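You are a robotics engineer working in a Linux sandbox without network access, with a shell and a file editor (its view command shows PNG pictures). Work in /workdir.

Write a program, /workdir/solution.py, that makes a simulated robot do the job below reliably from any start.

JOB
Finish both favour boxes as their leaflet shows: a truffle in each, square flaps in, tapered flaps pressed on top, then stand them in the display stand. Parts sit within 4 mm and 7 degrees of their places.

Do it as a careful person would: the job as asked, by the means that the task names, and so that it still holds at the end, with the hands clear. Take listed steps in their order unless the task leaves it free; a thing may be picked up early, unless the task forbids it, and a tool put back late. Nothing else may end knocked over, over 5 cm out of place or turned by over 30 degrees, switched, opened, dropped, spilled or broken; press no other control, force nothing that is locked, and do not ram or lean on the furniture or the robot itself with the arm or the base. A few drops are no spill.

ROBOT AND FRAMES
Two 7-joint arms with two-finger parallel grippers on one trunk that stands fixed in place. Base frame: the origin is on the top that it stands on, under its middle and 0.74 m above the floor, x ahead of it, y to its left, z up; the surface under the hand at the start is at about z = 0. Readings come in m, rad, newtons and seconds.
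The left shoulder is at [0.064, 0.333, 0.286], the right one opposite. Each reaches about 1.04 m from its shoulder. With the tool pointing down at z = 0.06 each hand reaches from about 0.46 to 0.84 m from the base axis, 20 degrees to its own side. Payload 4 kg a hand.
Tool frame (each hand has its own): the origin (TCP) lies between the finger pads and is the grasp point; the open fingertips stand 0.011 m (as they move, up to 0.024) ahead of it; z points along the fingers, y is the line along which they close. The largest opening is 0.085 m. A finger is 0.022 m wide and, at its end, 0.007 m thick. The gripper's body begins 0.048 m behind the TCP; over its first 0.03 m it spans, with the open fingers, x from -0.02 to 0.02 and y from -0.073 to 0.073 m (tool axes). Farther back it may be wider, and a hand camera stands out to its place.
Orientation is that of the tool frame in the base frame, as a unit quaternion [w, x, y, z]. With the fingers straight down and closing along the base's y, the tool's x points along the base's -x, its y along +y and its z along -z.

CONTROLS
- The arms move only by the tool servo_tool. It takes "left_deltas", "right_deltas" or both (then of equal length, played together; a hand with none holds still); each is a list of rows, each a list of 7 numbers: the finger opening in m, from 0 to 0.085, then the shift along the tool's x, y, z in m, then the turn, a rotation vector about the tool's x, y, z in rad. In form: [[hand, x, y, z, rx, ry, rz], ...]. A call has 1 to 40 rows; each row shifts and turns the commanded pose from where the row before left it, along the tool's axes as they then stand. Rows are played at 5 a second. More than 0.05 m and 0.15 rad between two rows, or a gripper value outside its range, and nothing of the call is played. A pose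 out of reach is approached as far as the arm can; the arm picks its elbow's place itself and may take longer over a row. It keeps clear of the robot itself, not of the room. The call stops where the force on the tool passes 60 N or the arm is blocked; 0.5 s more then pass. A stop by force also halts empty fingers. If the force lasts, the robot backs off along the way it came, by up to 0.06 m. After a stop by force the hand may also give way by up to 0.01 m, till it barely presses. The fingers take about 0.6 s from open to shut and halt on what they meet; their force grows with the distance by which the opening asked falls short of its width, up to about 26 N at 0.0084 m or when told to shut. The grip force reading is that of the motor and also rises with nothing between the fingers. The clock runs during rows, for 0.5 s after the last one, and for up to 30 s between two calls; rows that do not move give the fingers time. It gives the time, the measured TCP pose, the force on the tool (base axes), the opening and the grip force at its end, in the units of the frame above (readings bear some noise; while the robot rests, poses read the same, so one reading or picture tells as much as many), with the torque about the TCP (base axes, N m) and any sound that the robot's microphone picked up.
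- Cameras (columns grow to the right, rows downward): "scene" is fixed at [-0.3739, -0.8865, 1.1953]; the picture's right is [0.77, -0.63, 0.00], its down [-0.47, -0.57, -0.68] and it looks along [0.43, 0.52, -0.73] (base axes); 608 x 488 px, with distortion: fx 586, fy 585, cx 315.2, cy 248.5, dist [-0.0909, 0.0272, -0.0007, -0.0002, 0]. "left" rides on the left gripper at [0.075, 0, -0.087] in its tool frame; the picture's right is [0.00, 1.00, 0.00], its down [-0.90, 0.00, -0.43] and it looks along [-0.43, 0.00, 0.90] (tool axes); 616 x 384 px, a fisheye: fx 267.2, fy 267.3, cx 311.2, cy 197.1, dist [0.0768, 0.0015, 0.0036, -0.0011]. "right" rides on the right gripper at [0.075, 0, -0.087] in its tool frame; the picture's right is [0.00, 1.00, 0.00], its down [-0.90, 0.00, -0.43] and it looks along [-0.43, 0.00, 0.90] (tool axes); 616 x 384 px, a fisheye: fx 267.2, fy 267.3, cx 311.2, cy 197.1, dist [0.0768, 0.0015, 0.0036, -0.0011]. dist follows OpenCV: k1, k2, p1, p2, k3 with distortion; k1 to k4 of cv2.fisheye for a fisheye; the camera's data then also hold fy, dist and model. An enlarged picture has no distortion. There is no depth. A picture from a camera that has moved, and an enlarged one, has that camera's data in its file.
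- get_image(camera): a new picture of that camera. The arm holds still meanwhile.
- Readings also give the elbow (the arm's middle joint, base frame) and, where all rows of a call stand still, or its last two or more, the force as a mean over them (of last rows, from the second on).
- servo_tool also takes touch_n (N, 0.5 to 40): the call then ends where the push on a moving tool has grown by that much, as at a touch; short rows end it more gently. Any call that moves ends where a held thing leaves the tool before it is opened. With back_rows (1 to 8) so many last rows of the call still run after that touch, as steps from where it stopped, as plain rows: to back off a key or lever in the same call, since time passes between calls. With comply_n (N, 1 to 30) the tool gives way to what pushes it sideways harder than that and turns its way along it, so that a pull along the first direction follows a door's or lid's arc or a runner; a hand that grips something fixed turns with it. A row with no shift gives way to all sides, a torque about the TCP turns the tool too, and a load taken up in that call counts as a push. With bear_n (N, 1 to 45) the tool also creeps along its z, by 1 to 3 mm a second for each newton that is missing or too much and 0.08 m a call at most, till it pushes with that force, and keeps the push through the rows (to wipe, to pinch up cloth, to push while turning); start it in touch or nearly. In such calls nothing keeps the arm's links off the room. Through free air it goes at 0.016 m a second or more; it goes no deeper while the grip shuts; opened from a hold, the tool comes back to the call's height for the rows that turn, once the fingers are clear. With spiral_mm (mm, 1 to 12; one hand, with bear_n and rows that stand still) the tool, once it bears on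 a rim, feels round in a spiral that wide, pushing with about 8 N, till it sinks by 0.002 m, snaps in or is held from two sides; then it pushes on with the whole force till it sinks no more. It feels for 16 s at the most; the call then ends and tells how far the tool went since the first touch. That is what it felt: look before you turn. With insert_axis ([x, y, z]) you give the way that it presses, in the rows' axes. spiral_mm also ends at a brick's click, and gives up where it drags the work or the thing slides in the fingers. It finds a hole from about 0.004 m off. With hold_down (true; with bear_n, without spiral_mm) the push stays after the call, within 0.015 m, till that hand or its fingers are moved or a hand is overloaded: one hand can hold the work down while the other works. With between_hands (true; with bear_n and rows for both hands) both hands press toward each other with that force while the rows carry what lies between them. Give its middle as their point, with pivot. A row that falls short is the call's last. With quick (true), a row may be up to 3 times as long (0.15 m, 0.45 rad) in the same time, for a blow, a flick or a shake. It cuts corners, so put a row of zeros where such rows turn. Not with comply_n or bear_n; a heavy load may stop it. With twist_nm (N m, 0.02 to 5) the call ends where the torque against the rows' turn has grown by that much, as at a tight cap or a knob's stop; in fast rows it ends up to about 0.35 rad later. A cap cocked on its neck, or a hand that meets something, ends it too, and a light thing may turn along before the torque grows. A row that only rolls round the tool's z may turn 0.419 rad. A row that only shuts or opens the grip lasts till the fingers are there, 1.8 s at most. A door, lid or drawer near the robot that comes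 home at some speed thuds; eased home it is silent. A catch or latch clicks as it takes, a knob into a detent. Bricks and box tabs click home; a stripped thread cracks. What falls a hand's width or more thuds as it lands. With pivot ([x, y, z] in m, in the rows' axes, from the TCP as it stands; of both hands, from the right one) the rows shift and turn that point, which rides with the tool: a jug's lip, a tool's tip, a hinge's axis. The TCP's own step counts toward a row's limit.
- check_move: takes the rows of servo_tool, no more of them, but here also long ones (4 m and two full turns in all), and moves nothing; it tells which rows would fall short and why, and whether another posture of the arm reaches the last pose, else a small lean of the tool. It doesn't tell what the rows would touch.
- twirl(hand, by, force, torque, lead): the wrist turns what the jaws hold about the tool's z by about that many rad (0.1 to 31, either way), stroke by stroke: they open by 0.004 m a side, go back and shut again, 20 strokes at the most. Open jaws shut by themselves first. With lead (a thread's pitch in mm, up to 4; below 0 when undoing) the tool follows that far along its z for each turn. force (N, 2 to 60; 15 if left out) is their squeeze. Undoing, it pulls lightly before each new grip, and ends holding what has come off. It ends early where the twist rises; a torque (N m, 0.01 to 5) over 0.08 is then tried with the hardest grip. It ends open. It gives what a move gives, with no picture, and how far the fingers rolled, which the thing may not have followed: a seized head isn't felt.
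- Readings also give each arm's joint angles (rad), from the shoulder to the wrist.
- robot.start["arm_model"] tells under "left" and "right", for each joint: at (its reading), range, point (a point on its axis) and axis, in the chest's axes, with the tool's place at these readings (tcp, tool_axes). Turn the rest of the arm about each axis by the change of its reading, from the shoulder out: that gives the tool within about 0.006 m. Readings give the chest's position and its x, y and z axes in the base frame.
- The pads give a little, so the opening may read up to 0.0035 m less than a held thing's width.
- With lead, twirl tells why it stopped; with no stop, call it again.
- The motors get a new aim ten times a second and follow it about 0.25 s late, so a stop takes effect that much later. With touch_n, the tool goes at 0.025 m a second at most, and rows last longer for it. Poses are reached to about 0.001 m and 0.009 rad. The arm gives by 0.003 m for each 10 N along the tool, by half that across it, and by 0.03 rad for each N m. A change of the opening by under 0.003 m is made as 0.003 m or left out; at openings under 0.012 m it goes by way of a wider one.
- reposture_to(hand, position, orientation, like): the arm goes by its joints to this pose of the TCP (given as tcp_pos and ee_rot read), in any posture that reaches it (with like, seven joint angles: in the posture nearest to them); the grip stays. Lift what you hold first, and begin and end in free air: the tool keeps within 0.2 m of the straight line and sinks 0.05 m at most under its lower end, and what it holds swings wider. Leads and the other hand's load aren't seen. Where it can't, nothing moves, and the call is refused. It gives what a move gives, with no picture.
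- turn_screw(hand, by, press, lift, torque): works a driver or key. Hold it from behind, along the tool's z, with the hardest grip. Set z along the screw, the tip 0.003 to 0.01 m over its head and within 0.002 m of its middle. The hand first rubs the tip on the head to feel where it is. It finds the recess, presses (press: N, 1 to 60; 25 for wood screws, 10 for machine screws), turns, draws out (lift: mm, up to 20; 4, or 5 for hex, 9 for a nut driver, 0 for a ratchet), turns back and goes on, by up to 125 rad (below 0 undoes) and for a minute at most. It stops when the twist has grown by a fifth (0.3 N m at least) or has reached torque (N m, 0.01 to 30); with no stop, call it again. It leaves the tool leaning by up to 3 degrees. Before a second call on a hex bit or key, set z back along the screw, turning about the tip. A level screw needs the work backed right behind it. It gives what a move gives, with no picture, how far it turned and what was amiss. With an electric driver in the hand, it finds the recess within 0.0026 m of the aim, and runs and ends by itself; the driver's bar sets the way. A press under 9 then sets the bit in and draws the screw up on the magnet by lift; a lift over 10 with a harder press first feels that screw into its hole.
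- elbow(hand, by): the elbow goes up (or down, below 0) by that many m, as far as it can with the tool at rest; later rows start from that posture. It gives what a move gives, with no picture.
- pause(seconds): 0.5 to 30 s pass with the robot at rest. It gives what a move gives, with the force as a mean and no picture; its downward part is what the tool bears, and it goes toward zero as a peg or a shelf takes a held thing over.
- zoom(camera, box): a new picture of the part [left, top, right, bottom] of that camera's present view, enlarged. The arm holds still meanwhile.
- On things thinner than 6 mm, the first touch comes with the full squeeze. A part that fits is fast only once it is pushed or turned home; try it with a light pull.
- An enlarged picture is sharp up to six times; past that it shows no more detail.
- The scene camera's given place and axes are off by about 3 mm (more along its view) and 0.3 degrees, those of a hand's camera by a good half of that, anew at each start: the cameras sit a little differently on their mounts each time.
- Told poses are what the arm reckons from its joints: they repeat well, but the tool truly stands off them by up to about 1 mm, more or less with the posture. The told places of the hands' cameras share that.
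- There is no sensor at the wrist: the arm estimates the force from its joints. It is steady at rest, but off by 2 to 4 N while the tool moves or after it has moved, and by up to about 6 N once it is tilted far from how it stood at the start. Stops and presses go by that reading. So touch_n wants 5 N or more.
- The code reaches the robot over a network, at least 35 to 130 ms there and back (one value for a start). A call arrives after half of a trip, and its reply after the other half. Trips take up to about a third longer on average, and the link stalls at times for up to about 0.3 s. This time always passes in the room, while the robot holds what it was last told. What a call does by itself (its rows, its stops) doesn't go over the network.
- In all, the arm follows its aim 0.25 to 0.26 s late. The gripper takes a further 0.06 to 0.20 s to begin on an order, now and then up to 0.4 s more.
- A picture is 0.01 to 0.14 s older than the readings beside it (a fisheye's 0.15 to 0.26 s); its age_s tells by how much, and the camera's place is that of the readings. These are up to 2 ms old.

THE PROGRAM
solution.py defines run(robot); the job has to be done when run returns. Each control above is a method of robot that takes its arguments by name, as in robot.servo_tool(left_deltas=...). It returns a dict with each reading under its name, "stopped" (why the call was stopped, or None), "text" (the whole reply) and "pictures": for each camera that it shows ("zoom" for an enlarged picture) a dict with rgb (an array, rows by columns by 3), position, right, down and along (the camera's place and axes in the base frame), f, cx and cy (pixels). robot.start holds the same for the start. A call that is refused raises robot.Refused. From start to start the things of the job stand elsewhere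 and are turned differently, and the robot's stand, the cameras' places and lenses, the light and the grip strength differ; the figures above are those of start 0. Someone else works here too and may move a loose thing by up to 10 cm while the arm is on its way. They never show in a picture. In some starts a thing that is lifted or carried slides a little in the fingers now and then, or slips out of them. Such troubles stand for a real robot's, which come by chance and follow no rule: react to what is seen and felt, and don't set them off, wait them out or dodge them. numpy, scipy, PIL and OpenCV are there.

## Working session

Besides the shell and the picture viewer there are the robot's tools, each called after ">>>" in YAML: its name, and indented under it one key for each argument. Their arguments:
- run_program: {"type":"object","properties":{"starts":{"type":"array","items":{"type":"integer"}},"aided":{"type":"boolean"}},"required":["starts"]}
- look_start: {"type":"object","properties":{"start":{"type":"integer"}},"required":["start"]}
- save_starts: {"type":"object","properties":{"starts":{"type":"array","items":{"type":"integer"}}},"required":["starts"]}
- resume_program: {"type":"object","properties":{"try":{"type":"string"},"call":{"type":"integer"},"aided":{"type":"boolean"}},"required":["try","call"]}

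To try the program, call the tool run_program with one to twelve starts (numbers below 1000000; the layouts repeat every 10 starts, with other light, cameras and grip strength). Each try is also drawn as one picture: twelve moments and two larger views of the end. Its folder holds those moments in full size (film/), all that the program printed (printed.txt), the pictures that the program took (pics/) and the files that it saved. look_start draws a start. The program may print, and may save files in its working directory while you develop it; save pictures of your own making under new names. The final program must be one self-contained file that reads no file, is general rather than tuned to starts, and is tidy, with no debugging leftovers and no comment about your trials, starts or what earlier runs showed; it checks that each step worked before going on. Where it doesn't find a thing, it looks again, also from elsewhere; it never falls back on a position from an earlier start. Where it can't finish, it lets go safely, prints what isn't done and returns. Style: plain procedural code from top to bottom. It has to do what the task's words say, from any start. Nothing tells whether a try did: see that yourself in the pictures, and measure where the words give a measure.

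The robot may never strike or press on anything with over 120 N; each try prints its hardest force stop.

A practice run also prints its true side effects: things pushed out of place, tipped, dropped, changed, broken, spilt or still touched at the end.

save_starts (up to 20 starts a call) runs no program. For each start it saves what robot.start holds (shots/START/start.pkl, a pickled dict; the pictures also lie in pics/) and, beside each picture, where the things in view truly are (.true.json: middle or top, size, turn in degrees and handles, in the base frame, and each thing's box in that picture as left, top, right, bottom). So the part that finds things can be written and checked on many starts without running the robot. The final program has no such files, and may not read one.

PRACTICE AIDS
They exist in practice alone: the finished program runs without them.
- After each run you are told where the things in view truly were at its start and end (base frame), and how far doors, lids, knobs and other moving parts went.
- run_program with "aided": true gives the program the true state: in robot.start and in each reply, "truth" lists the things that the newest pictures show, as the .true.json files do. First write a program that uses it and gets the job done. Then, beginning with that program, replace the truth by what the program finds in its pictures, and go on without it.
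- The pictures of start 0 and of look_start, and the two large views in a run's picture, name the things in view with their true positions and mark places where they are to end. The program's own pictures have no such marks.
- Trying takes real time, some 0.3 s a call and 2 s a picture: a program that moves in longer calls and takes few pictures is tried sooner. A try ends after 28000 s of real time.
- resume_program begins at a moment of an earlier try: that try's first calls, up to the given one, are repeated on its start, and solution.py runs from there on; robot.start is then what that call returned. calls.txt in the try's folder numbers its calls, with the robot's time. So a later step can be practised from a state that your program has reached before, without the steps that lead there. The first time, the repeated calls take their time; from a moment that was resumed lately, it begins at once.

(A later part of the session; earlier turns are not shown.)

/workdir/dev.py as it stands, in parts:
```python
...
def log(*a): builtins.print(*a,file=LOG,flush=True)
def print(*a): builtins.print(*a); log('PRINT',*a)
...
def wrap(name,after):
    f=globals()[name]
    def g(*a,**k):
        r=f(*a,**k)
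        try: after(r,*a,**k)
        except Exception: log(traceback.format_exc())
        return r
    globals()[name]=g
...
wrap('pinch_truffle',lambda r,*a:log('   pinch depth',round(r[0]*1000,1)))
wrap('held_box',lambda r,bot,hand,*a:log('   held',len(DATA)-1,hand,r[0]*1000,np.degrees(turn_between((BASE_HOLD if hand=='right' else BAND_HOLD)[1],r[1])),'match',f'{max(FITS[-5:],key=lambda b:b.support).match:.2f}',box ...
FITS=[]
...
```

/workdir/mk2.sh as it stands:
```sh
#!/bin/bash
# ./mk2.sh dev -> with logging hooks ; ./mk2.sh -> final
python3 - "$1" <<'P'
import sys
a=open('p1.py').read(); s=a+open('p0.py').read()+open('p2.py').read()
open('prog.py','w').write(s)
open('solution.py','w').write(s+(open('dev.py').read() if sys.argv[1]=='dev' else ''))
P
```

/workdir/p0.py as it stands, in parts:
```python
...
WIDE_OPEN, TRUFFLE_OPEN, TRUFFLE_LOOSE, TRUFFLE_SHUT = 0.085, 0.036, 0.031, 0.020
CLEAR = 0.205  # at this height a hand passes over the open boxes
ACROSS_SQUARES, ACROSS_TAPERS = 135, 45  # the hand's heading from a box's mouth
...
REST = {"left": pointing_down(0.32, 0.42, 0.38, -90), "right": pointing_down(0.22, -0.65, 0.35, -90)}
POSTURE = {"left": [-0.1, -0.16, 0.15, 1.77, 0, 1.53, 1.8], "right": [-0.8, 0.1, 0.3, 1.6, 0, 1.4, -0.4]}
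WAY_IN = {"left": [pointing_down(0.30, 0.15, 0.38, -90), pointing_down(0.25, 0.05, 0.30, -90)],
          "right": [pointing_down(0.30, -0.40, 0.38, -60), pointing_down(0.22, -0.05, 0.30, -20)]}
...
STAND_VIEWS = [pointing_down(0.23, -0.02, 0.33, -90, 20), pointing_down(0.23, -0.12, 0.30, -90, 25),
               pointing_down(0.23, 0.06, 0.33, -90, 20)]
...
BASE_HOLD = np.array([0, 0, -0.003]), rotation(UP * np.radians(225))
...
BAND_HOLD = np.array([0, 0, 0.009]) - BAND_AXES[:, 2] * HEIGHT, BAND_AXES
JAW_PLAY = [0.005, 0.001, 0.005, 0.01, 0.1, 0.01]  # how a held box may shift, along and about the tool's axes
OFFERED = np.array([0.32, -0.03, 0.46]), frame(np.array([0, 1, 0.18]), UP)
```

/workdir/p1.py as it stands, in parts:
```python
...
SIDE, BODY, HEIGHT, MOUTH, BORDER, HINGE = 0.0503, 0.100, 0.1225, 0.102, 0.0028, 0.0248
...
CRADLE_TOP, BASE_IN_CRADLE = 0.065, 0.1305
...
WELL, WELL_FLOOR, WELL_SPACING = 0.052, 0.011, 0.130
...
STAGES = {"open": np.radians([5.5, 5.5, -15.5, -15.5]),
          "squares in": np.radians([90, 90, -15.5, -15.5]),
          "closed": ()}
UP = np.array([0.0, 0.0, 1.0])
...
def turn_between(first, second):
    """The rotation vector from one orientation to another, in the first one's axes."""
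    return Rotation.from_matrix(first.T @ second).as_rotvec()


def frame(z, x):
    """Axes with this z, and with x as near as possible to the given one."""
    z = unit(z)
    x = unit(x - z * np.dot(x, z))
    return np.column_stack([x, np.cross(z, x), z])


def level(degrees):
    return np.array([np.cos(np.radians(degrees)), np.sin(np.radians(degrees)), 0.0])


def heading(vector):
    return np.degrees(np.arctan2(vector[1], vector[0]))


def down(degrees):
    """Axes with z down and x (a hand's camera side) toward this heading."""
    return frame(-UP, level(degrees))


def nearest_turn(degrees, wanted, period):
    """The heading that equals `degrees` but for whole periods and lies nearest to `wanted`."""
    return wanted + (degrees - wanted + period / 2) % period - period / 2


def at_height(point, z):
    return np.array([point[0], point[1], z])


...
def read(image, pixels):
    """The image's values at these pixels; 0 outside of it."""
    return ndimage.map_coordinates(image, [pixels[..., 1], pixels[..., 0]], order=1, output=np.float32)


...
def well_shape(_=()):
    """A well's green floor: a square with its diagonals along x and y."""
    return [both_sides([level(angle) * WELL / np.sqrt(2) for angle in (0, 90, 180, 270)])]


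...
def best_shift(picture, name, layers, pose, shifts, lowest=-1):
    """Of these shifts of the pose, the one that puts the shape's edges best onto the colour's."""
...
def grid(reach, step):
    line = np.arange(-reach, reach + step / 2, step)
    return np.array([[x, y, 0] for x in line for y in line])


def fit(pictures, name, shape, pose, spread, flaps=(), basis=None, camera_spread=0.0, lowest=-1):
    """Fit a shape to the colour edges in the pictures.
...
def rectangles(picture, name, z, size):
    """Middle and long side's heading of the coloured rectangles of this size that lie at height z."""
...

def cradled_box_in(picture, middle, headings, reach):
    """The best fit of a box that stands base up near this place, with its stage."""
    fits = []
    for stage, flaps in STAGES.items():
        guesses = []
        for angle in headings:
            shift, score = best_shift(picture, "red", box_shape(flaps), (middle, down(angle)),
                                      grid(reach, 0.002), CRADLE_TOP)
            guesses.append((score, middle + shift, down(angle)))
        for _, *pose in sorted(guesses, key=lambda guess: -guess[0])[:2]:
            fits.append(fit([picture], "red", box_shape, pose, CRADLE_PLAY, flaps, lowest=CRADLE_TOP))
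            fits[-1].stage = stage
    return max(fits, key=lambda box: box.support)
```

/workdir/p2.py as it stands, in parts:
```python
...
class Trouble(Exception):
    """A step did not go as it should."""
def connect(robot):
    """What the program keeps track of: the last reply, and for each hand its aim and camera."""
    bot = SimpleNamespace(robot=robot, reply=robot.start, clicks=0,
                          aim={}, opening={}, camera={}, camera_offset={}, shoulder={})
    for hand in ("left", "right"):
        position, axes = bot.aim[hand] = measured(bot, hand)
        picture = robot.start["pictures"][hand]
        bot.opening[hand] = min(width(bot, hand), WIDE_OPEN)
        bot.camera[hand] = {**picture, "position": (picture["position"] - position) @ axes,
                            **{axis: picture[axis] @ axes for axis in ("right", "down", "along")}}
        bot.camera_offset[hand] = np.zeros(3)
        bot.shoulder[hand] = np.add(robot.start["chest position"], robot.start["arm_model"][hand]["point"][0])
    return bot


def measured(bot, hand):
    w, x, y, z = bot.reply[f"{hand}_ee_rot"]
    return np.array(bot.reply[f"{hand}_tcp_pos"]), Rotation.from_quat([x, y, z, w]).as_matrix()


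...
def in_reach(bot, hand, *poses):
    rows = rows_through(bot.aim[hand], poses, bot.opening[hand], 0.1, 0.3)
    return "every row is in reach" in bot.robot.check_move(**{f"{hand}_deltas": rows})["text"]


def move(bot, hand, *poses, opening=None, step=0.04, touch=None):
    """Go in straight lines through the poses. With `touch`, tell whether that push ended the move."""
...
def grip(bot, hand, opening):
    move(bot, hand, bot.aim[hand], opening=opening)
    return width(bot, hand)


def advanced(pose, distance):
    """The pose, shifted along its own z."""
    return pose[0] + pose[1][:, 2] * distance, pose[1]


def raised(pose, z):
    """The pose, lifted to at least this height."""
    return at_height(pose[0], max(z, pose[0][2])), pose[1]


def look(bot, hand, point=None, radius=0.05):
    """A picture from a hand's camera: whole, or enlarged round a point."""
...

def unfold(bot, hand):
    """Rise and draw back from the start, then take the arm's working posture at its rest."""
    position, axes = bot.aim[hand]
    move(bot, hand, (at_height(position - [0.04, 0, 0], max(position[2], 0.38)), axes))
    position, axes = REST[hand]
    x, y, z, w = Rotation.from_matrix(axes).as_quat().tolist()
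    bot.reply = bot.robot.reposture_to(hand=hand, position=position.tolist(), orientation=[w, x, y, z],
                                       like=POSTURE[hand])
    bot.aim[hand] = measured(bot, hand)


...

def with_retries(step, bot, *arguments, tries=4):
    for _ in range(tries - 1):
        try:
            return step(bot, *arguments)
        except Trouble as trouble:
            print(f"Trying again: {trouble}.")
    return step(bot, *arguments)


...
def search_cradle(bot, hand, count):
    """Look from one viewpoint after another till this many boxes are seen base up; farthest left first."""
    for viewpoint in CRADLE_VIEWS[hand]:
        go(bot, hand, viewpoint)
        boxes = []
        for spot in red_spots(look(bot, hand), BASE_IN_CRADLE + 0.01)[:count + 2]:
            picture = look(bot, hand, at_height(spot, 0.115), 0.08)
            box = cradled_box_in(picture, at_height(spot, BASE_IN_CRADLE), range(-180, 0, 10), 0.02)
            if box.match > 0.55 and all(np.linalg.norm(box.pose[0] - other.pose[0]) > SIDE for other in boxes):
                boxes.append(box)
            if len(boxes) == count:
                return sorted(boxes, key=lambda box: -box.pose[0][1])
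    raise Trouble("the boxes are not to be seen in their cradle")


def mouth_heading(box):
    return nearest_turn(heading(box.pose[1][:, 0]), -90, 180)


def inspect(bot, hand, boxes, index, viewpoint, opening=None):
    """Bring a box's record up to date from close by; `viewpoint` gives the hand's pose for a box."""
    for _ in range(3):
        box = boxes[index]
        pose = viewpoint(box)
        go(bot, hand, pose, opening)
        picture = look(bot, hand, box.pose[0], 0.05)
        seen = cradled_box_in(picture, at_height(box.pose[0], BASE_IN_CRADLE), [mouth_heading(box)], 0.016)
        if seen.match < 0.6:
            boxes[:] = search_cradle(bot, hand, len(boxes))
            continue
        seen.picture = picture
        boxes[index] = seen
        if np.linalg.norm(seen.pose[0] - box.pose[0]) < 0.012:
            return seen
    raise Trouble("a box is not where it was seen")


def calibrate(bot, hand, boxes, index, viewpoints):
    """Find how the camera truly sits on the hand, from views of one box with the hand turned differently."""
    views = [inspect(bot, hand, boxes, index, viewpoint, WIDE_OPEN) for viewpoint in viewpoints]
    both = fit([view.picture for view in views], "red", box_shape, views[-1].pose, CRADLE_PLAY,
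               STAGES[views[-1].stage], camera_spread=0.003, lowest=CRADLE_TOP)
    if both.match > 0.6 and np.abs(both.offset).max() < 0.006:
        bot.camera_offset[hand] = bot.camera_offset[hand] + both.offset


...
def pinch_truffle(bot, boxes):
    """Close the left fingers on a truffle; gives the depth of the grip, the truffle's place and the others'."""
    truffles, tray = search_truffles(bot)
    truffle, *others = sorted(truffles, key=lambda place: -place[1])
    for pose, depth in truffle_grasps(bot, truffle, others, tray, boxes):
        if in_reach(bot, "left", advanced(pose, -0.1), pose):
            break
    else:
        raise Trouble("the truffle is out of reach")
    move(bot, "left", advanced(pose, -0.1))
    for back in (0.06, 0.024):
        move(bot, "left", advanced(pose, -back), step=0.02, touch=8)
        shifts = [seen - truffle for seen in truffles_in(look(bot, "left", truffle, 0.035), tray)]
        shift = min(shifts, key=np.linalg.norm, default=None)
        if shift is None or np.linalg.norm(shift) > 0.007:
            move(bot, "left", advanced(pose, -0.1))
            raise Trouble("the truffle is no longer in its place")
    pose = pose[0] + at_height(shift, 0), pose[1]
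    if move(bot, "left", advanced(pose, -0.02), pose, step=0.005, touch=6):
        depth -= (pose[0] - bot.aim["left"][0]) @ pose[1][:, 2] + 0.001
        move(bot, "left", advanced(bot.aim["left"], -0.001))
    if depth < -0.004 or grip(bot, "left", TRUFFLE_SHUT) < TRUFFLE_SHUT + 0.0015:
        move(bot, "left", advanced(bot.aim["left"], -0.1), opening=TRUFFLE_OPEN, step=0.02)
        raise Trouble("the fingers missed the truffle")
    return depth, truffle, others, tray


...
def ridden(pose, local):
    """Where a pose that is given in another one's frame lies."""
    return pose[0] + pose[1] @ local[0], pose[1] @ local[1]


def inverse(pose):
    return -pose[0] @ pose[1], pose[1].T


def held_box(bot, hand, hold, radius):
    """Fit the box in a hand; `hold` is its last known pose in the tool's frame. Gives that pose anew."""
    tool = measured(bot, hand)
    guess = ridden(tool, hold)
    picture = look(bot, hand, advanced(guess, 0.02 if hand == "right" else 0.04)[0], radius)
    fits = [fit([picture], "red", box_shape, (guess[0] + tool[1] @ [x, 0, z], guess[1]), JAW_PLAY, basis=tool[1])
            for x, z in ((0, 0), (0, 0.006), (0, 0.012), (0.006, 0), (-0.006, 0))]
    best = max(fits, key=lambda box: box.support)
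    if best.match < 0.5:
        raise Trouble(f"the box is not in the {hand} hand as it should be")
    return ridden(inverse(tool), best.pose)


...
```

View /workdir/start0/pics/000_scene.png

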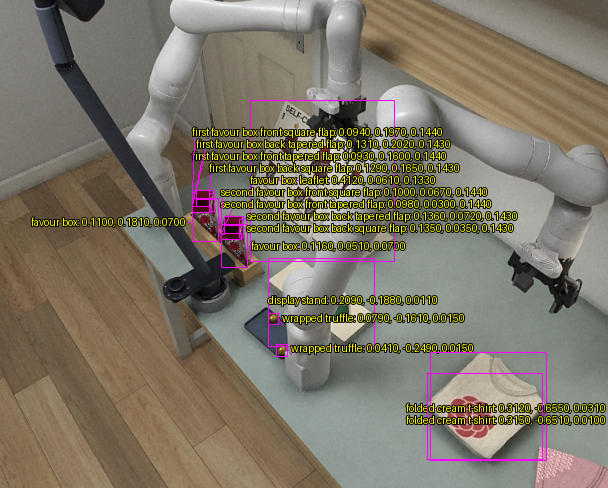

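```bash
cd /workdir; cp p1.py p1_v1.py; cp p2.py p2_v1.py; cp p0.py p0_v1.py; python3 - <<'E'
import re
def sub(s,a,b):
    assert s.count(a)==1,(s.count(a),a)
    return s.replace(a,b)
s=open('p1.py').read()
s=sub(s,'''def cradled_box_in(picture, middle, headings, reach):
    """The best fit of a box that stands base up near this place, with its stage."""
    fits = []
    for stage, flaps in STAGES.items():
        guesses = []
''','''def cradled_box_in(picture, stages, middle, headings, reach):
    """The best fit of a box that stands base up near this place, with which of the stages it is at."""
    fits = []
    for stage in stages:
        flaps, guesses = STAGES[stage], []
''')
open('p1.py','w').write(s)

s=open('p2.py').read()
s=sub(s,'''    """What the program keeps track of: the last reply, and for each hand its aim and camera."""
    bot = SimpleNamespace(robot=robot, reply=robot.start, clicks=0,
                          aim={}, opening={}, camera={}, camera_offset={}, shoulder={})
''','''    """What the program keeps track of; `hold` is the pose of a held box in the tool's frame."""
    bot = SimpleNamespace(robot=robot, reply=robot.start, clicks=0, stages=["open"], hold={},
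                          aim={}, opening={}, camera={}, camera_offset={}, shoulder={})
''')
s=sub(s,'''            bot.aim[hand] = measured(bot, hand)
            if touch and''','''            bot.aim[hand] = measured(bot, hand)
            if "left the tool" in (stopped or ""):
                bot.hold.pop(hand, None)
            if touch and''')
a=s.index('def unfold'); b=s.index('def with_retries')
s=s[:a]+'''def at_rest(bot, hand):
    return np.linalg.norm(bot.aim[hand][0] - REST[hand][0]) < 0.01


def rest(bot, hand):
    """Rise over everything, then go out of the way in the arm's working posture."""
    position, axes = raised(bot.aim[hand], HIGH)
    position[0] = max(position[0] - 0.04, 0.2)
    move(bot, hand, raised(bot.aim[hand], CLEAR), (position, axes))
    position, axes = REST[hand]
    x, y, z, w = Rotation.from_matrix(axes).as_quat().tolist()
    bot.reply = bot.robot.reposture_to(hand=hand, position=position.tolist(), orientation=[w, x, y, z],
                                       like=POSTURE[hand])
    bot.aim[hand] = measured(bot, hand)


def route_to(bot, hand, pose):
    route = WAY_IN[hand] if at_rest(bot, hand) else [raised(bot.aim[hand], CLEAR)]
    if np.linalg.norm(turn_between(route[-1][1], pose[1])) > 2:
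        route = route + [((route[-1][0] + raised(pose, CLEAR)[0]) / 2, WAY_IN[hand][-1][1])]
    return route + [raised(pose, CLEAR), pose]


def go(bot, hand, pose, opening=None):
    """Travel to a pose over the things on the top; an arm that has wound itself up rests first."""
    if not at_rest(bot, hand) and not in_reach(bot, hand, *route_to(bot, hand, pose)):
        rest(bot, hand)
    move(bot, hand, *route_to(bot, hand, pose), opening=opening)


'''+s[b:]
s=sub(s,'cradled_box_in(picture, at_height(spot, BASE_IN_CRADLE), range','cradled_box_in(picture, bot.stages, at_height(spot, BASE_IN_CRADLE), range')
s=sub(s,'''        seen = cradled_box_in(picture, at_height(box.pose[0], BASE_IN_CRADLE), [mouth_heading(box)], 0.016)
''','''        middle = at_height(box.pose[0], BASE_IN_CRADLE)
        seen = cradled_box_in(picture, bot.stages, middle, [mouth_heading(box)], 0.016)
''')
s=sub(s,'STAGES[views[-1].stage]','STAGES["open"]')
s=sub(s,"gives the depth of the grip, the truffle's place and the others'.","gives the grip's depth, its place, the others' and the tray.")
a=s.index('def held_box')
s=s[:a]+'''def held_box(bot, hand):
    """Fit the box in a hand anew, since it may have slid; gives its pose in the tool's frame."""
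    tool = measured(bot, hand)
    guess = ridden(tool, bot.hold[hand])
    along, radius = (0.02, 0.05) if hand == "right" else (0.04, 0.07)
    picture = look(bot, hand, advanced(guess, along)[0], radius)
    fits = [fit([picture], "red", box_shape, (guess[0] + tool[1] @ [x, 0, z], guess[1]), JAW_PLAY, basis=tool[1])
            for x, z in ((0, 0), (0, 0.006), (0, 0.012), (0.006, 0), (-0.006, 0))]
    best = max(fits, key=lambda box: box.support)
    if best.match < 0.5:
        raise Trouble(f"the box is not in the {hand} hand as it should be")
    bot.hold[hand] = ridden(inverse(tool), best.pose)
    return bot.hold[hand]


def lift_box(bot, boxes):
    """Take the nearest box out of the cradle by the sides of its base."""
    box = inspect(bot, "right", boxes, -1, across_tapers, WIDE_OPEN)
    pose = at_height(box.pose[0], BASE_IN_CRADLE - 0.003), down(mouth_heading(box) + ACROSS_TAPERS)
    if move(bot, "right", pose, opening=0.07, step=0.015, touch=8):
        raise Trouble("the fingers met the box on their way down")
    if not SIDE - 0.002 < grip(bot, "right", SIDE - 0.0025) < SIDE + 0.007:
        grip(bot, "right", 0.07)
        raise Trouble("the fingers missed the box")
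    bot.hold["right"] = BASE_HOLD
    boxes.pop()
    move(bot, "right", raised(pose, 0.16), step=0.01)
    move(bot, "right", raised(pose, 0.28))
    held_box(bot, "right")
    move(bot, "right", (np.array([0.27, -0.05, 0.38]), down(-45)), ridden(OFFERED, inverse(BASE_HOLD)))


def pass_box(bot):
    """With the left hand, take the box that the right one holds out by the band at its mouth."""
    move(bot, "left", advanced(ridden(OFFERED, inverse(BAND_HOLD)), -0.06), opening=0.04)
    box = ridden(measured(bot, "right"), held_box(bot, "right"))
    seen = fit([look(bot, "left", advanced(box, 0.08)[0], 0.08)], "red", box_shape, box,
               [0.002, 0.003, 0.001, 0.02, 0.01, 0.02])
    pose = ridden(seen.pose if seen.match > 0.5 else box, inverse(BAND_HOLD))
    move(bot, "left", advanced(pose, -0.03), opening=0.03)
    move(bot, "left", pose, step=0.015)
    if not 0.0006 < grip(bot, "left", 0.0) < 0.006:
        grip(bot, "left", 0.03)
        move(bot, "left", advanced(pose, -0.06))
        raise Trouble("the left fingers missed the box's band")
    bot.hold = {"left": BAND_HOLD}
    grip(bot, "right", 0.08)
    move(bot, "right", advanced(bot.aim["right"], -0.06))
    move(bot, "right", WAY_IN["right"][0])
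    rest(bot, "right")


# ---------------------------------------------------------------- the stand

def search_wells(bot, count):
    """The stand's empty wells, nearest first, as poses with x along the stand."""
    for viewpoint in STAND_VIEWS:
        go(bot, "left", viewpoint)
        wells = rectangles(look(bot, "left"), "green", WELL_FLOOR, [WELL, WELL])
        if len(wells) == count:
            wells.sort(key=lambda well: -well[0][1])
            along = heading(wells[1][0] - wells[0][0]) if count == 2 else -90
            return [(middle, frame(UP, level(nearest_turn(angle + 45, along, 90)))) for middle, angle in wells]
    raise Trouble("the stand's wells are not to be seen")


def well_in(picture, well):
    shift, _ = best_shift(picture, "green", well_shape(), well, grid(0.02, 0.002))
    return fit([picture], "green", well_shape, (well[0] + shift, well[1]), [0.005, 0.005, 0, 0, 0, 0.1])


def seat_box(bot, wells):
    """Lower the held box into the farthest of the empty wells, and let it go there."""
    move(bot, "left", STAND_VIEWS[0])
    for back, height in ((0.04, 0.06), (0.025, 0.025)):
        position, axes = wells[-1]
        move(bot, "left", ridden((position + axes @ [-back, 0, height], axes), inverse(bot.hold["left"])))
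        held_box(bot, "left")
        seen = well_in(look(bot, "left", position, 0.06), wells[-1])
        if seen.match < 0.3:
            wells[:] = search_wells(bot, len(wells))
            raise Trouble("the well is no longer in its place")
        wells[-1] = seen.pose
    position, axes = ridden(wells[-1], inverse(bot.hold["left"]))
    move(bot, "left", (position + 0.02 * UP, axes), step=0.015)
    move(bot, "left", (position - 0.007 * UP, axes), step=0.002, touch=5)
    if bot.aim["left"][0][2] > position[2] + 0.006:
        move(bot, "left", raised(bot.aim["left"], 0.22), step=0.015)
        raise Trouble("the box did not sink into the well")
    del bot.hold["left"]
    grip(bot, "left", 0.03)
    move(bot, "left", raised(bot.aim["left"], 0.2), step=0.015)


def check_seated(bot, well):
    seen = fit([look(bot, "left", well[0] + 0.04 * UP, 0.07)], "red", box_shape, well,
               [0.004, 0.004, 0.002, 0.05, 0.05, 0.1])
    offset = seen.pose[0] - well[0]
    turn = np.degrees(np.linalg.norm(turn_between(well[1], seen.pose[1])))
    if seen.match < 0.5 or np.linalg.norm(offset[:2]) > 0.004 or offset[2] > 0.008 or turn > 5:
        raise Trouble("a box does not stand true in its well")


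def display(bot, boxes, wells):
    """Take the next box from wherever it has got to into the next well."""
    if not bot.hold:
        rest(bot, "left")
        lift_box(bot, boxes)
    if "right" in bot.hold:
        pass_box(bot)
    seat_box(bot, wells)
    check_seated(bot, wells.pop())


# ---------------------------------------------------------------- the job

def run(robot):
    bot = connect(robot)
    rest(bot, "right")
    rest(bot, "left")
    boxes = search_cradle(bot, "left", 2)
    calibrate(bot, "left", boxes, 1, (fingers_over, camera_over))
    for index in (0, 1):
        with_retries(fill, bot, boxes, index, tries=6)
    wells = with_retries(search_wells, bot, 2)
    rest(bot, "left")
    calibrate(bot, "right", boxes, 1, (across_tapers, across_squares))
    bot.stages = ["open", "squares in"]
    for index in (1, 0):
        with_retries(fold_squares, bot, boxes, index)
    bot.stages = ["squares in", "closed"]
    for index in (0, 1):
        with_retries(fold_tapers, bot, boxes, index)
    bot.stages = ["closed"]
    while wells:
        with_retries(display, bot, boxes, wells)
    rest(bot, "left")
    print("Both boxes are filled, closed and standing in the stand.")
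'''
s=sub(s,'''    if not bot.hold:
        rest(bot, "left")
''','''    if not bot.hold:
        if not at_rest(bot, "left"):
            rest(bot, "left")
''')
open('p2.py','w').write(s)
s=open('p0.py').read()
s=sub(s,"CLEAR = 0.205  # at this height a hand passes over the open boxes","CLEAR, HIGH = 0.205, 0.38  # at these heights a hand passes over the open boxes, and over the leaflet")
open('p0.py','w').write(s)
E
cat > sm.sh <<'E'
#!/bin/bash
# short summary of runs: ./sm.sh 013
for d in runs/$1_*; do echo "== $d $(grep -E '^[0-9]+ t[0-9]+' $d/log.txt | tail -1 | cut -d' ' -f1-2)"; grep -E "PRINT|STOP|REFUSED|Error|Trouble|thud|MOVED.*(stand|cradle|tray)|SLID|check " $d/log.txt | grep -v "as much as was asked" | grep -v "Both boxes are" | sed 's/  */ /g; s/head pan, tilt: \[[^]]*\]//' | cut -c1-${2:-170}; done
E
python3 - <<'E'
s=open('/workdir/dev.py').read()
s=s.replace("wrap('held_box',lambda r,bot,hand,*a:log('   held',","wrap('held_box',lambda r,bot,hand,*a:log('   held'+(' SLID' if np.linalg.norm(r[0]-(BASE_HOLD if hand=='right' else BAND_HOLD)[0])>0.005 else ''),")
open('/workdir/dev.py','w').write(s)
E
./mk2.sh dev; python3 -c "import prog"
```

```text
(no output)
```

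>>> run_program:
  starts: [30,31,32,33,34,35,36,37,38,39,23,25]
  aided: true

```text
start 30: the program ran to its end; ended at 356 s after 211 calls; force stops 0; side effects: none; picture: runs/014_start30/film.png
truly, at the start (base frame, m): display stand middle [0.209, -0.188, 0.011], turned -84.0 degrees; favour box middle [0.11, 0.181, 0.07], turned -87.0 degrees; wrapped truffle middle [0.079, -0.161, 0.015], turned -96.0 degrees; favour box middle [0.116, 0.051, 0.07], turned -87.0 degrees; wrapped truffle middle [0.041, -0.249, 0.015], turned 18.0 degrees; favour box leaflet middle [0.412, 0.061, 0.133], turned -89.0 degrees; second favour box back square flap middle [0.135, 0.035, 0.143], turned to 6.0 degrees (shut 90.0, open 6.0); second favour box back tapered flap middle [0.136, 0.072, 0.143], turned to -15.0 degrees (shut 90.0, open -15.0); second favour box front tapered flap middle [0.098, 0.03, 0.144], turned to -16.0 degrees (shut 90.0, open -16.0); second favour box front square flap middle [0.1, 0.067, 0.144], turned to 5.0 degrees (shut 90.0, open 5.0); folded cream t-shirt middle [0.312, -0.655, 0.031], turned -89.0 degrees; folded cream t-shirt middle [0.315, -0.651, 0.01], turned -91.0 degrees; first favour box back square flap middle [0.129, 0.165, 0.143], turned to 6.0 degrees (shut 90.0, open 6.0); first favour box front tapered flap middle [0.093, 0.16, 0.144], turned to -16.0 degrees (shut 90.0, open -16.0); first favour box back tapered flap middle [0.131, 0.202, 0.143], turned to -15.0 degrees (shut 90.0, open -15.0); first favour box front square flap middle [0.094, 0.197, 0.144], turned to 5.0 degrees (shut 90.0, open 5.0)
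truly, at the end (base frame, m): display stand middle [0.209, -0.188, 0.011], turned -84.0 degrees; favour box middle [0.202, -0.125, 0.073], turned 96.0 degrees; favour box middle [0.216, -0.253, 0.073], turned 96.0 degrees; folded cream t-shirt middle [0.312, -0.655, 0.031], turned -89.0 degrees; folded cream t-shirt middle [0.315, -0.651, 0.01], turned -91.0 degrees
truly, parts that move: second favour box back square flap turns from 90 (shut) to 6 (open) degrees: 6 at the start, 6 to 91 on the way, 89.7 at the end; second favour box back tapered flap turns from 90 (shut) to -15 (open) degrees: -15 at the start, -15.7 to 89.9 on the way, 89.7 at the end; second favour box front tapered flap turns from 90 (shut) to -16 (open) degrees: -16 at the start, -16.1 to 90.5 on the way, 89.7 at the end; second favour box front square flap turns from 90 (shut) to 5 (open) degrees: 5 at the start, 5 to 91 on the way, 89.7 at the end; first favour box back square flap turns from 90 (shut) to 6 (open) degrees: 6 at the start, 6 to 90.1 on the way, 89.6 at the end; first favour box front tapered flap turns from 90 (shut) to -16 (open) degrees: -16 at the start, -16 to 90.3 on the way, 89.7 at the end; first favour box back tapered flap turns from 90 (shut) to -15 (open) degrees: -15 at the start, -15 to 90 on the way, 89.7 at the end; first favour box front square flap turns from 90 (shut) to 5 (open) degrees: 5 at the start, 5 to 91 on the way, 90.7 at the end
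Both boxes are filled, closed and standing in the stand.

start 31: the program ran to its end; ended at 363 s after 226 calls; force stops 0; side effects: none; picture: runs/014_start31/film.png
truly, at the start (base frame, m): display stand middle [0.25, -0.147, 0.011], turned -85.0 degrees; favour box middle [0.113, 0.193, 0.07], turned -88.0 degrees; wrapped truffle middle [0.07, -0.144, 0.015], turned 148.0 degrees; favour box middle [0.118, 0.063, 0.07], turned -88.0 degrees; wrapped truffle middle [0.099, -0.229, 0.015], turned 109.0 degrees; favour box leaflet middle [0.436, -0.043, 0.133], turned -91.0 degrees; second favour box back square flap middle [0.137, 0.047, 0.143], turned to 6.0 degrees (shut 90.0, open 6.0); second favour box back tapered flap middle [0.139, 0.084, 0.143], turned to -15.0 degrees (shut 90.0, open -15.0); second favour box front tapered flap middle [0.101, 0.042, 0.144], turned to -16.0 degrees (shut 90.0, open -16.0); second favour box front square flap middle [0.103, 0.079, 0.144], turned to 5.0 degrees (shut 90.0, open 5.0); first favour box back square flap middle [0.132, 0.177, 0.143], turned to 6.0 degrees (shut 90.0, open 6.0); first favour box back tapered flap middle [0.134, 0.214, 0.143], turned to -15.0 degrees (shut 90.0, open -15.0); first favour box front tapered flap middle [0.095, 0.172, 0.144], turned to -16.0 degrees (shut 90.0, open -16.0); truffle tray middle [0.066, -0.194, 0.006], turned -75.0 degrees; first favour box front square flap middle [0.097, 0.209, 0.144], turned to 5.0 degrees (shut 90.0, open 5.0); folded cream t-shirt middle [0.312, -0.655, 0.031], turned -89.0 degrees
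truly, at the end (base frame, m): display stand middle [0.25, -0.147, 0.011], turned -85.0 degrees; favour box middle [0.244, -0.083, 0.073], turned 95.0 degrees; favour box middle [0.255, -0.212, 0.073], turned 95.0 degrees; folded cream t-shirt middle [0.312, -0.655, 0.031], turned -89.0 degrees; folded cream t-shirt middle [0.315, -0.651, 0.01], turned -91.0 degrees
truly, parts that move: second favour box back square flap turns from 90 (shut) to 6 (open) degrees: 6 at the start, 6 to 90.2 on the way, 89.6 at the end; second favour box back tapered flap turns from 90 (shut) to -15 (open) degrees: -15 at the start, -15 to 90 on the way, 89.7 at the end; second favour box front tapered flap turns from 90 (shut) to -16 (open) degrees: -16 at the start, -16.1 to 90.4 on the way, 89.7 at the end; second favour box front square flap turns from 90 (shut) to 5 (open) degrees: 5 at the start, 5 to 91 on the way, 90.7 at the end; first favour box back square flap turns from 90 (shut) to 6 (open) degrees: 6 at the start, 6 to 90.1 on the way, 89.6 at the end; first favour box back tapered flap turns from 90 (shut) to -15 (open) degrees: -15 at the start, -15.1 to 90 on the way, 89.7 at the end; first favour box front tapered flap turns from 90 (shut) to -16 (open) degrees: -16 at the start, -16.7 to 90.3 on the way, 89.7 at the end; first favour box front square flap turns from 90 (shut) to 5 (open) degrees: 5 at the start, 5 to 91 on the way, 90.7 at the end
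Both boxes are filled, closed and standing in the stand.

start 32: the program ran to its end; ended at 334 s after 198 calls; force stops 0; side effects: none; picture: runs/014_start32/film.png
truly, at the start (base frame, m): display stand middle [0.249, -0.17, 0.011], turned -91.0 degrees; favour box middle [0.122, 0.191, 0.07], turned -94.0 degrees; wrapped truffle middle [0.117, -0.179, 0.015], turned -80.0 degrees; favour box middle [0.113, 0.061, 0.07], turned -94.0 degrees; wrapped truffle middle [0.118, -0.231, 0.015], turned -156.0 degrees; favour box leaflet middle [0.44, -0.027, 0.133], turned -89.0 degrees; second favour box back square flap middle [0.13, 0.044, 0.143], turned to 6.0 degrees (shut 90.0, open 6.0); second favour box back tapered flap middle [0.136, 0.079, 0.143], turned to -15.0 degrees (shut 90.0, open -15.0); second favour box front tapered flap middle [0.093, 0.042, 0.144], turned to -16.0 degrees (shut 90.0, open -16.0); second favour box front square flap middle [0.099, 0.079, 0.144], turned to 5.0 degrees (shut 90.0, open 5.0); first favour box back square flap middle [0.139, 0.173, 0.143], turned to 6.0 degrees (shut 90.0, open 6.0); first favour box back tapered flap middle [0.145, 0.209, 0.143], turned to -15.0 degrees (shut 90.0, open -15.0); folded cream t-shirt middle [0.312, -0.655, 0.031], turned -89.0 degrees; first favour box front tapered flap middle [0.102, 0.172, 0.144], turned to -16.0 degrees (shut 90.0, open -16.0); folded cream t-shirt middle [0.315, -0.651, 0.01], turned -91.0 degrees; first favour box front square flap middle [0.108, 0.208, 0.144], turned to 5.0 degrees (shut 90.0, open 5.0)
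truly, at the end (base frame, m): display stand middle [0.249, -0.17, 0.011], turned -91.0 degrees; favour box middle [0.25, -0.105, 0.073], turned 89.0 degrees; favour box middle [0.248, -0.235, 0.073], turned 89.0 degrees; folded cream t-shirt middle [0.312, -0.655, 0.031], turned -89.0 degrees; folded cream t-shirt middle [0.315, -0.651, 0.01], turned -91.0 degrees
truly, parts that move: second favour box back square flap turns from 90 (shut) to 6 (open) degrees: 6 at the start, 6 to 90.2 on the way, 89.6 at the end; second favour box back tapered flap turns from 90 (shut) to -15 (open) degrees: -15 at the start, -17.2 to 90 on the way, 89.7 at the end; second favour box front tapered flap turns from 90 (shut) to -16 (open) degrees: -16 at the start, -16.3 to 90.4 on the way, 89.7 at the end; second favour box front square flap turns from 90 (shut) to 5 (open) degrees: 5 at the start, 5 to 91 on the way, 90.7 at the end; first favour box back square flap turns from 90 (shut) to 6 (open) degrees: 6 at the start, 6 to 90.2 on the way, 89.6 at the end; first favour box back tapered flap turns from 90 (shut) to -15 (open) degrees: -15 at the start, -15.1 to 90 on the way, 89.7 at the end; first favour box front tapered flap turns from 90 (shut) to -16 (open) degrees: -16 at the start, -16 to 90.4 on the way, 89.7 at the end; first favour box front square flap turns from 90 (shut) to 5 (open) degrees: 5 at the start, 5 to 91 on the way, 90.7 at the end
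Both boxes are filled, closed and standing in the stand.

start 33: the program ran to its end; ended at 358 s after 212 calls; force stops 0; side effects: none; picture: runs/014_start33/film.png
truly, at the start (base frame, m): display stand middle [0.219, -0.187, 0.011], turned -99.0 degrees; favour box middle [0.111, 0.175, 0.07], turned -90.0 degrees; wrapped truffle middle [0.069, -0.168, 0.015], turned -47.0 degrees; favour box middle [0.111, 0.045, 0.07], turned -90.0 degrees; wrapped truffle middle [0.078, -0.251, 0.015], turned 5.0 degrees; favour box leaflet middle [0.422, 0.009, 0.133], turned -91.0 degrees; second favour box back square flap middle [0.129, 0.029, 0.143], turned to 6.0 degrees (shut 90.0, open 6.0); second favour box back tapered flap middle [0.133, 0.065, 0.143], turned to -15.0 degrees (shut 90.0, open -15.0); second favour box front tapered flap middle [0.093, 0.025, 0.144], turned to -16.0 degrees (shut 90.0, open -16.0); second favour box front square flap middle [0.096, 0.062, 0.144], turned to 5.0 degrees (shut 90.0, open 5.0); folded cream t-shirt middle [0.312, -0.655, 0.031], turned -89.0 degrees; first favour box back square flap middle [0.129, 0.159, 0.143], turned to 6.0 degrees (shut 90.0, open 6.0); folded cream t-shirt middle [0.315, -0.651, 0.01], turned -91.0 degrees; first favour box back tapered flap middle [0.133, 0.195, 0.143], turned to -15.0 degrees (shut 90.0, open -15.0); first favour box front tapered flap middle [0.093, 0.155, 0.144], turned to -16.0 degrees (shut 90.0, open -16.0); first favour box front square flap middle [0.096, 0.192, 0.144], turned to 5.0 degrees (shut 90.0, open 5.0)
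truly, at the end (base frame, m): display stand middle [0.219, -0.187, 0.011], turned -99.0 degrees; favour box middle [0.228, -0.124, 0.073], turned 81.0 degrees; favour box middle [0.209, -0.252, 0.073], turned 82.0 degrees; folded cream t-shirt middle [0.312, -0.655, 0.031], turned -89.0 degrees; folded cream t-shirt middle [0.315, -0.651, 0.01], turned -91.0 degrees
truly, parts that move: second favour box back square flap turns from 90 (shut) to 6 (open) degrees: 6 at the start, 6 to 90.2 on the way, 89.6 at the end; second favour box back tapered flap turns from 90 (shut) to -15 (open) degrees: -15 at the start, -18.1 to 89.9 on the way, 89.7 at the end; second favour box front tapered flap turns from 90 (shut) to -16 (open) degrees: -16 at the start, -16 to 90.4 on the way, 89.7 at the end; second favour box front square flap turns from 90 (shut) to 5 (open) degrees: 5 at the start, 5 to 91 on the way, 90.7 at the end; first favour box back square flap turns from 90 (shut) to 6 (open) degrees: 6 at the start, 6 to 90.1 on the way, 89.6 at the end; first favour box back tapered flap turns from 90 (shut) to -15 (open) degrees: -15 at the start, -17.8 to 89.9 on the way, 89.7 at the end; first favour box front tapered flap turns from 90 (shut) to -16 (open) degrees: -16 at the start, -16 to 90.3 on the way, 89.7 at the end; first favour box front square flap turns from 90 (shut) to 5 (open) degrees: 5 at the start, 5 to 91 on the way, 90.7 at the end
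Trying again: the left hand stopped short (stopped in row 7 (left hand): the held thing left the tool; the commanded pose is now the measured one).
Both boxes are filled, closed and standing in the stand.

start 34: the program ran to its end; ended at 323 s after 197 calls; force stops 1, the hardest at 60 N; side effects: none; picture: runs/014_start34/film.png
truly, at the start (base frame, m): display stand middle [0.247, -0.251, 0.011], turned -83.0 degrees; favour box middle [0.152, 0.176, 0.07], turned -93.0 degrees; wrapped truffle middle [0.031, -0.179, 0.015], turned 20.0 degrees; favour box middle [0.146, 0.046, 0.07], turned -93.0 degrees; wrapped truffle middle [0.114, -0.265, 0.011], turned -160.0 degrees; favour box leaflet middle [0.444, -0.047, 0.133], turned -94.0 degrees; second favour box back square flap middle [0.164, 0.029, 0.143], turned to 6.0 degrees (shut 90.0, open 6.0); second favour box back tapered flap middle [0.169, 0.065, 0.143], turned to -15.0 degrees (shut 90.0, open -15.0); second favour box front tapered flap middle [0.127, 0.027, 0.144], turned to -16.0 degrees (shut 90.0, open -16.0); folded cream t-shirt middle [0.312, -0.655, 0.031], turned -89.0 degrees; second favour box front square flap middle [0.132, 0.063, 0.144], turned to 5.0 degrees (shut 90.0, open 5.0); folded cream t-shirt middle [0.315, -0.651, 0.01], turned -91.0 degrees; first favour box back square flap middle [0.17, 0.159, 0.143], turned to 6.0 degrees (shut 90.0, open 6.0); first favour box back tapered flap middle [0.175, 0.195, 0.143], turned to -15.0 degrees (shut 90.0, open -15.0); first favour box front tapered flap middle [0.133, 0.157, 0.144], turned to -16.0 degrees (shut 90.0, open -16.0); first favour box front square flap middle [0.138, 0.193, 0.144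], turned to 5.0 degrees (shut 90.0, open 5.0)
truly, at the end (base frame, m): display stand middle [0.247, -0.251, 0.011], turned -83.0 degrees; favour box middle [0.239, -0.186, 0.073], turned 97.0 degrees; favour box middle [0.255, -0.315, 0.073], turned 97.0 degrees; folded cream t-shirt middle [0.312, -0.655, 0.031], turned -89.0 degrees; folded cream t-shirt middle [0.315, -0.651, 0.01], turned -91.0 degrees
truly, parts that move: second favour box back square flap turns from 90 (shut) to 6 (open) degrees: 6 at the start, 6 to 90.2 on the way, 89.6 at the end; second favour box back tapered flap turns from 90 (shut) to -15 (open) degrees: -15 at the start, -19 to 90 on the way, 89.7 at the end; second favour box front tapered flap turns from 90 (shut) to -16 (open) degrees: -16 at the start, -17.9 to 90.4 on the way, 89.7 at the end; second favour box front square flap turns from 90 (shut) to 5 (open) degrees: 5 at the start, 5 to 91 on the way, 90.7 at the end; first favour box back square flap turns from 90 (shut) to 6 (open) degrees: 6 at the start, 6 to 90.1 on the way, 89.6 at the end; first favour box back tapered flap turns from 90 (shut) to -15 (open) degrees: -15 at the start, -15.1 to 90 on the way, 89.7 at the end; first favour box front tapered flap turns from 90 (shut) to -16 (open) degrees: -16 at the start, -16.2 to 90.4 on the way, 89.7 at the end; first favour box front square flap turns from 90 (shut) to 5 (open) degrees: 5 at the start, 5 to 91 on the way, 90.7 at the end
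Both boxes are filled, closed and standing in the stand.

start 35: the program ran to its end; ended at 320 s after 197 calls; force stops 0; side effects: none; picture: runs/014_start35/film.png
truly, at the start (base frame, m): display stand middle [0.226, -0.173, 0.011], turned -92.0 degrees; favour box middle [0.111, 0.175, 0.07], turned -90.0 degrees; wrapped truffle middle [0.104, -0.164, 0.015], turned -60.0 degrees; favour box middle [0.111, 0.045, 0.07], turned -90.0 degrees; wrapped truffle middle [0.094, -0.222, 0.015], turned -20.0 degrees; favour box leaflet middle [0.442, 0.015, 0.133], turned -95.0 degrees; second favour box back square flap middle [0.129, 0.029, 0.143], turned to 6.0 degrees (shut 90.0, open 6.0); second favour box back tapered flap middle [0.133, 0.065, 0.143], turned to -15.0 degrees (shut 90.0, open -15.0); second favour box front tapered flap middle [0.093, 0.025, 0.144], turned to -16.0 degrees (shut 90.0, open -16.0); second favour box front square flap middle [0.096, 0.062, 0.144], turned to 5.0 degrees (shut 90.0, open 5.0); first favour box back square flap middle [0.129, 0.159, 0.143], turned to 6.0 degrees (shut 90.0, open 6.0); folded cream t-shirt middle [0.312, -0.655, 0.031], turned -89.0 degrees; first favour box back tapered flap middle [0.133, 0.195, 0.143], turned to -15.0 degrees (shut 90.0, open -15.0); first favour box front tapered flap middle [0.093, 0.155, 0.144], turned to -16.0 degrees (shut 90.0, open -16.0); folded cream t-shirt middle [0.315, -0.651, 0.01], turned -91.0 degrees; first favour box front square flap middle [0.096, 0.192, 0.144], turned to 5.0 degrees (shut 90.0, open 5.0)
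truly, at the end (base frame, m): display stand middle [0.226, -0.173, 0.011], turned -92.0 degrees; favour box middle [0.228, -0.109, 0.073], turned 88.0 degrees; favour box middle [0.223, -0.238, 0.073], turned 88.0 degrees; folded cream t-shirt middle [0.312, -0.655, 0.031], turned -89.0 degrees; folded cream t-shirt middle [0.315, -0.651, 0.01], turned -91.0 degrees
truly, parts that move: second favour box back square flap turns from 90 (shut) to 6 (open) degrees: 6 at the start, 6 to 90.1 on the way, 89.6 at the end; second favour box back tapered flap turns from 90 (shut) to -15 (open) degrees: -15 at the start, -16.4 to 90 on the way, 89.7 at the end; second favour box front tapered flap turns from 90 (shut) to -16 (open) degrees: -16 at the start, -16 to 90.4 on the way, 89.7 at the end; second favour box front square flap turns from 90 (shut) to 5 (open) degrees: 5 at the start, 5 to 91 on the way, 90.7 at the end; first favour box back square flap turns from 90 (shut) to 6 (open) degrees: 6 at the start, 6 to 90.1 on the way, 89.6 at the end; first favour box back tapered flap turns from 90 (shut) to -15 (open) degrees: -15 at the start, -15.2 to 90 on the way, 89.7 at the end; first favour box front tapered flap turns from 90 (shut) to -16 (open) degrees: -16 at the start, -16 to 90.4 on the way, 89.7 at the end; first favour box front square flap turns from 90 (shut) to 5 (open) degrees: 5 at the start, 5 to 91 on the way, 90.7 at the end
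Both boxes are filled, closed and standing in the stand.

start 36: the program ran to its end; ended at 318 s after 199 calls; force stops 0; side effects: none; picture: runs/014_start36/film.png
truly, at the start (base frame, m): display stand middle [0.211, -0.264, 0.011], turned 86.0 degrees; favour box middle [0.152, 0.177, 0.07], turned -93.0 degrees; wrapped truffle middle [0.045, -0.166, 0.015], turned -62.0 degrees; favour box middle [0.144, 0.047, 0.07], turned -93.0 degrees; wrapped truffle middle [0.057, -0.224, 0.015], turned 151.0 degrees; favour box leaflet middle [0.418, -0.022, 0.133], turned -82.0 degrees; second favour box back square flap middle [0.162, 0.029, 0.143], turned to 6.0 degrees (shut 90.0, open 6.0); second favour box back tapered flap middle [0.167, 0.065, 0.143], turned to -15.0 degrees (shut 90.0, open -15.0); second favour box front tapered flap middle [0.125, 0.028, 0.144], turned to -16.0 degrees (shut 90.0, open -16.0); second favour box front square flap middle [0.131, 0.064, 0.144], turned to 5.0 degrees (shut 90.0, open 5.0); first favour box back square flap middle [0.169, 0.159, 0.143], turned to 6.0 degrees (shut 90.0, open 6.0); first favour box back tapered flap middle [0.175, 0.195, 0.143], turned to -15.0 degrees (shut 90.0, open -15.0); first favour box front tapered flap middle [0.133, 0.158, 0.144], turned to -16.0 degrees (shut 90.0, open -16.0); folded cream t-shirt middle [0.312, -0.655, 0.031], turned -89.0 degrees; first favour box front square flap middle [0.138, 0.194, 0.144], turned to 5.0 degrees (shut 90.0, open 5.0); folded cream t-shirt middle [0.315, -0.651, 0.01], turned -91.0 degrees
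truly, at the end (base frame, m): display stand middle [0.211, -0.264, 0.011], turned 86.0 degrees; favour box middle [0.216, -0.199, 0.073], turned 86.0 degrees; favour box middle [0.206, -0.328, 0.073], turned 86.0 degrees; folded cream t-shirt middle [0.312, -0.655, 0.031], turned -89.0 degrees; folded cream t-shirt middle [0.315, -0.651, 0.01], turned -91.0 degrees
truly, parts that move: second favour box back square flap turns from 90 (shut) to 6 (open) degrees: 6 at the start, 6 to 90.1 on the way, 89.6 at the end; second favour box back tapered flap turns from 90 (shut) to -15 (open) degrees: -15 at the start, -20.7 to 89.9 on the way, 89.7 at the end; second favour box front tapered flap turns from 90 (shut) to -16 (open) degrees: -16 at the start, -16 to 90.4 on the way, 89.7 at the end; second favour box front square flap turns from 90 (shut) to 5 (open) degrees: 5 at the start, 5 to 91 on the way, 90.7 at the end; first favour box back square flap turns from 90 (shut) to 6 (open) degrees: 6 at the start, 6 to 90.1 on the way, 89.6 at the end; first favour box back tapered flap turns from 90 (shut) to -15 (open) degrees: -15 at the start, -22.2 to 89.9 on the way, 89.7 at the end; first favour box front tapered flap turns from 90 (shut) to -16 (open) degrees: -16 at the start, -16 to 90.4 on the way, 89.7 at the end; first favour box front square flap turns from 90 (shut) to 5 (open) degrees: 5 at the start, 5 to 91 on the way, 90.7 at the end
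Both boxes are filled, closed and standing in the stand.

start 37: the program ran to its end; ended at 189 s after 124 calls; force stops 0; side effects: none; picture: runs/014_start37/film.png
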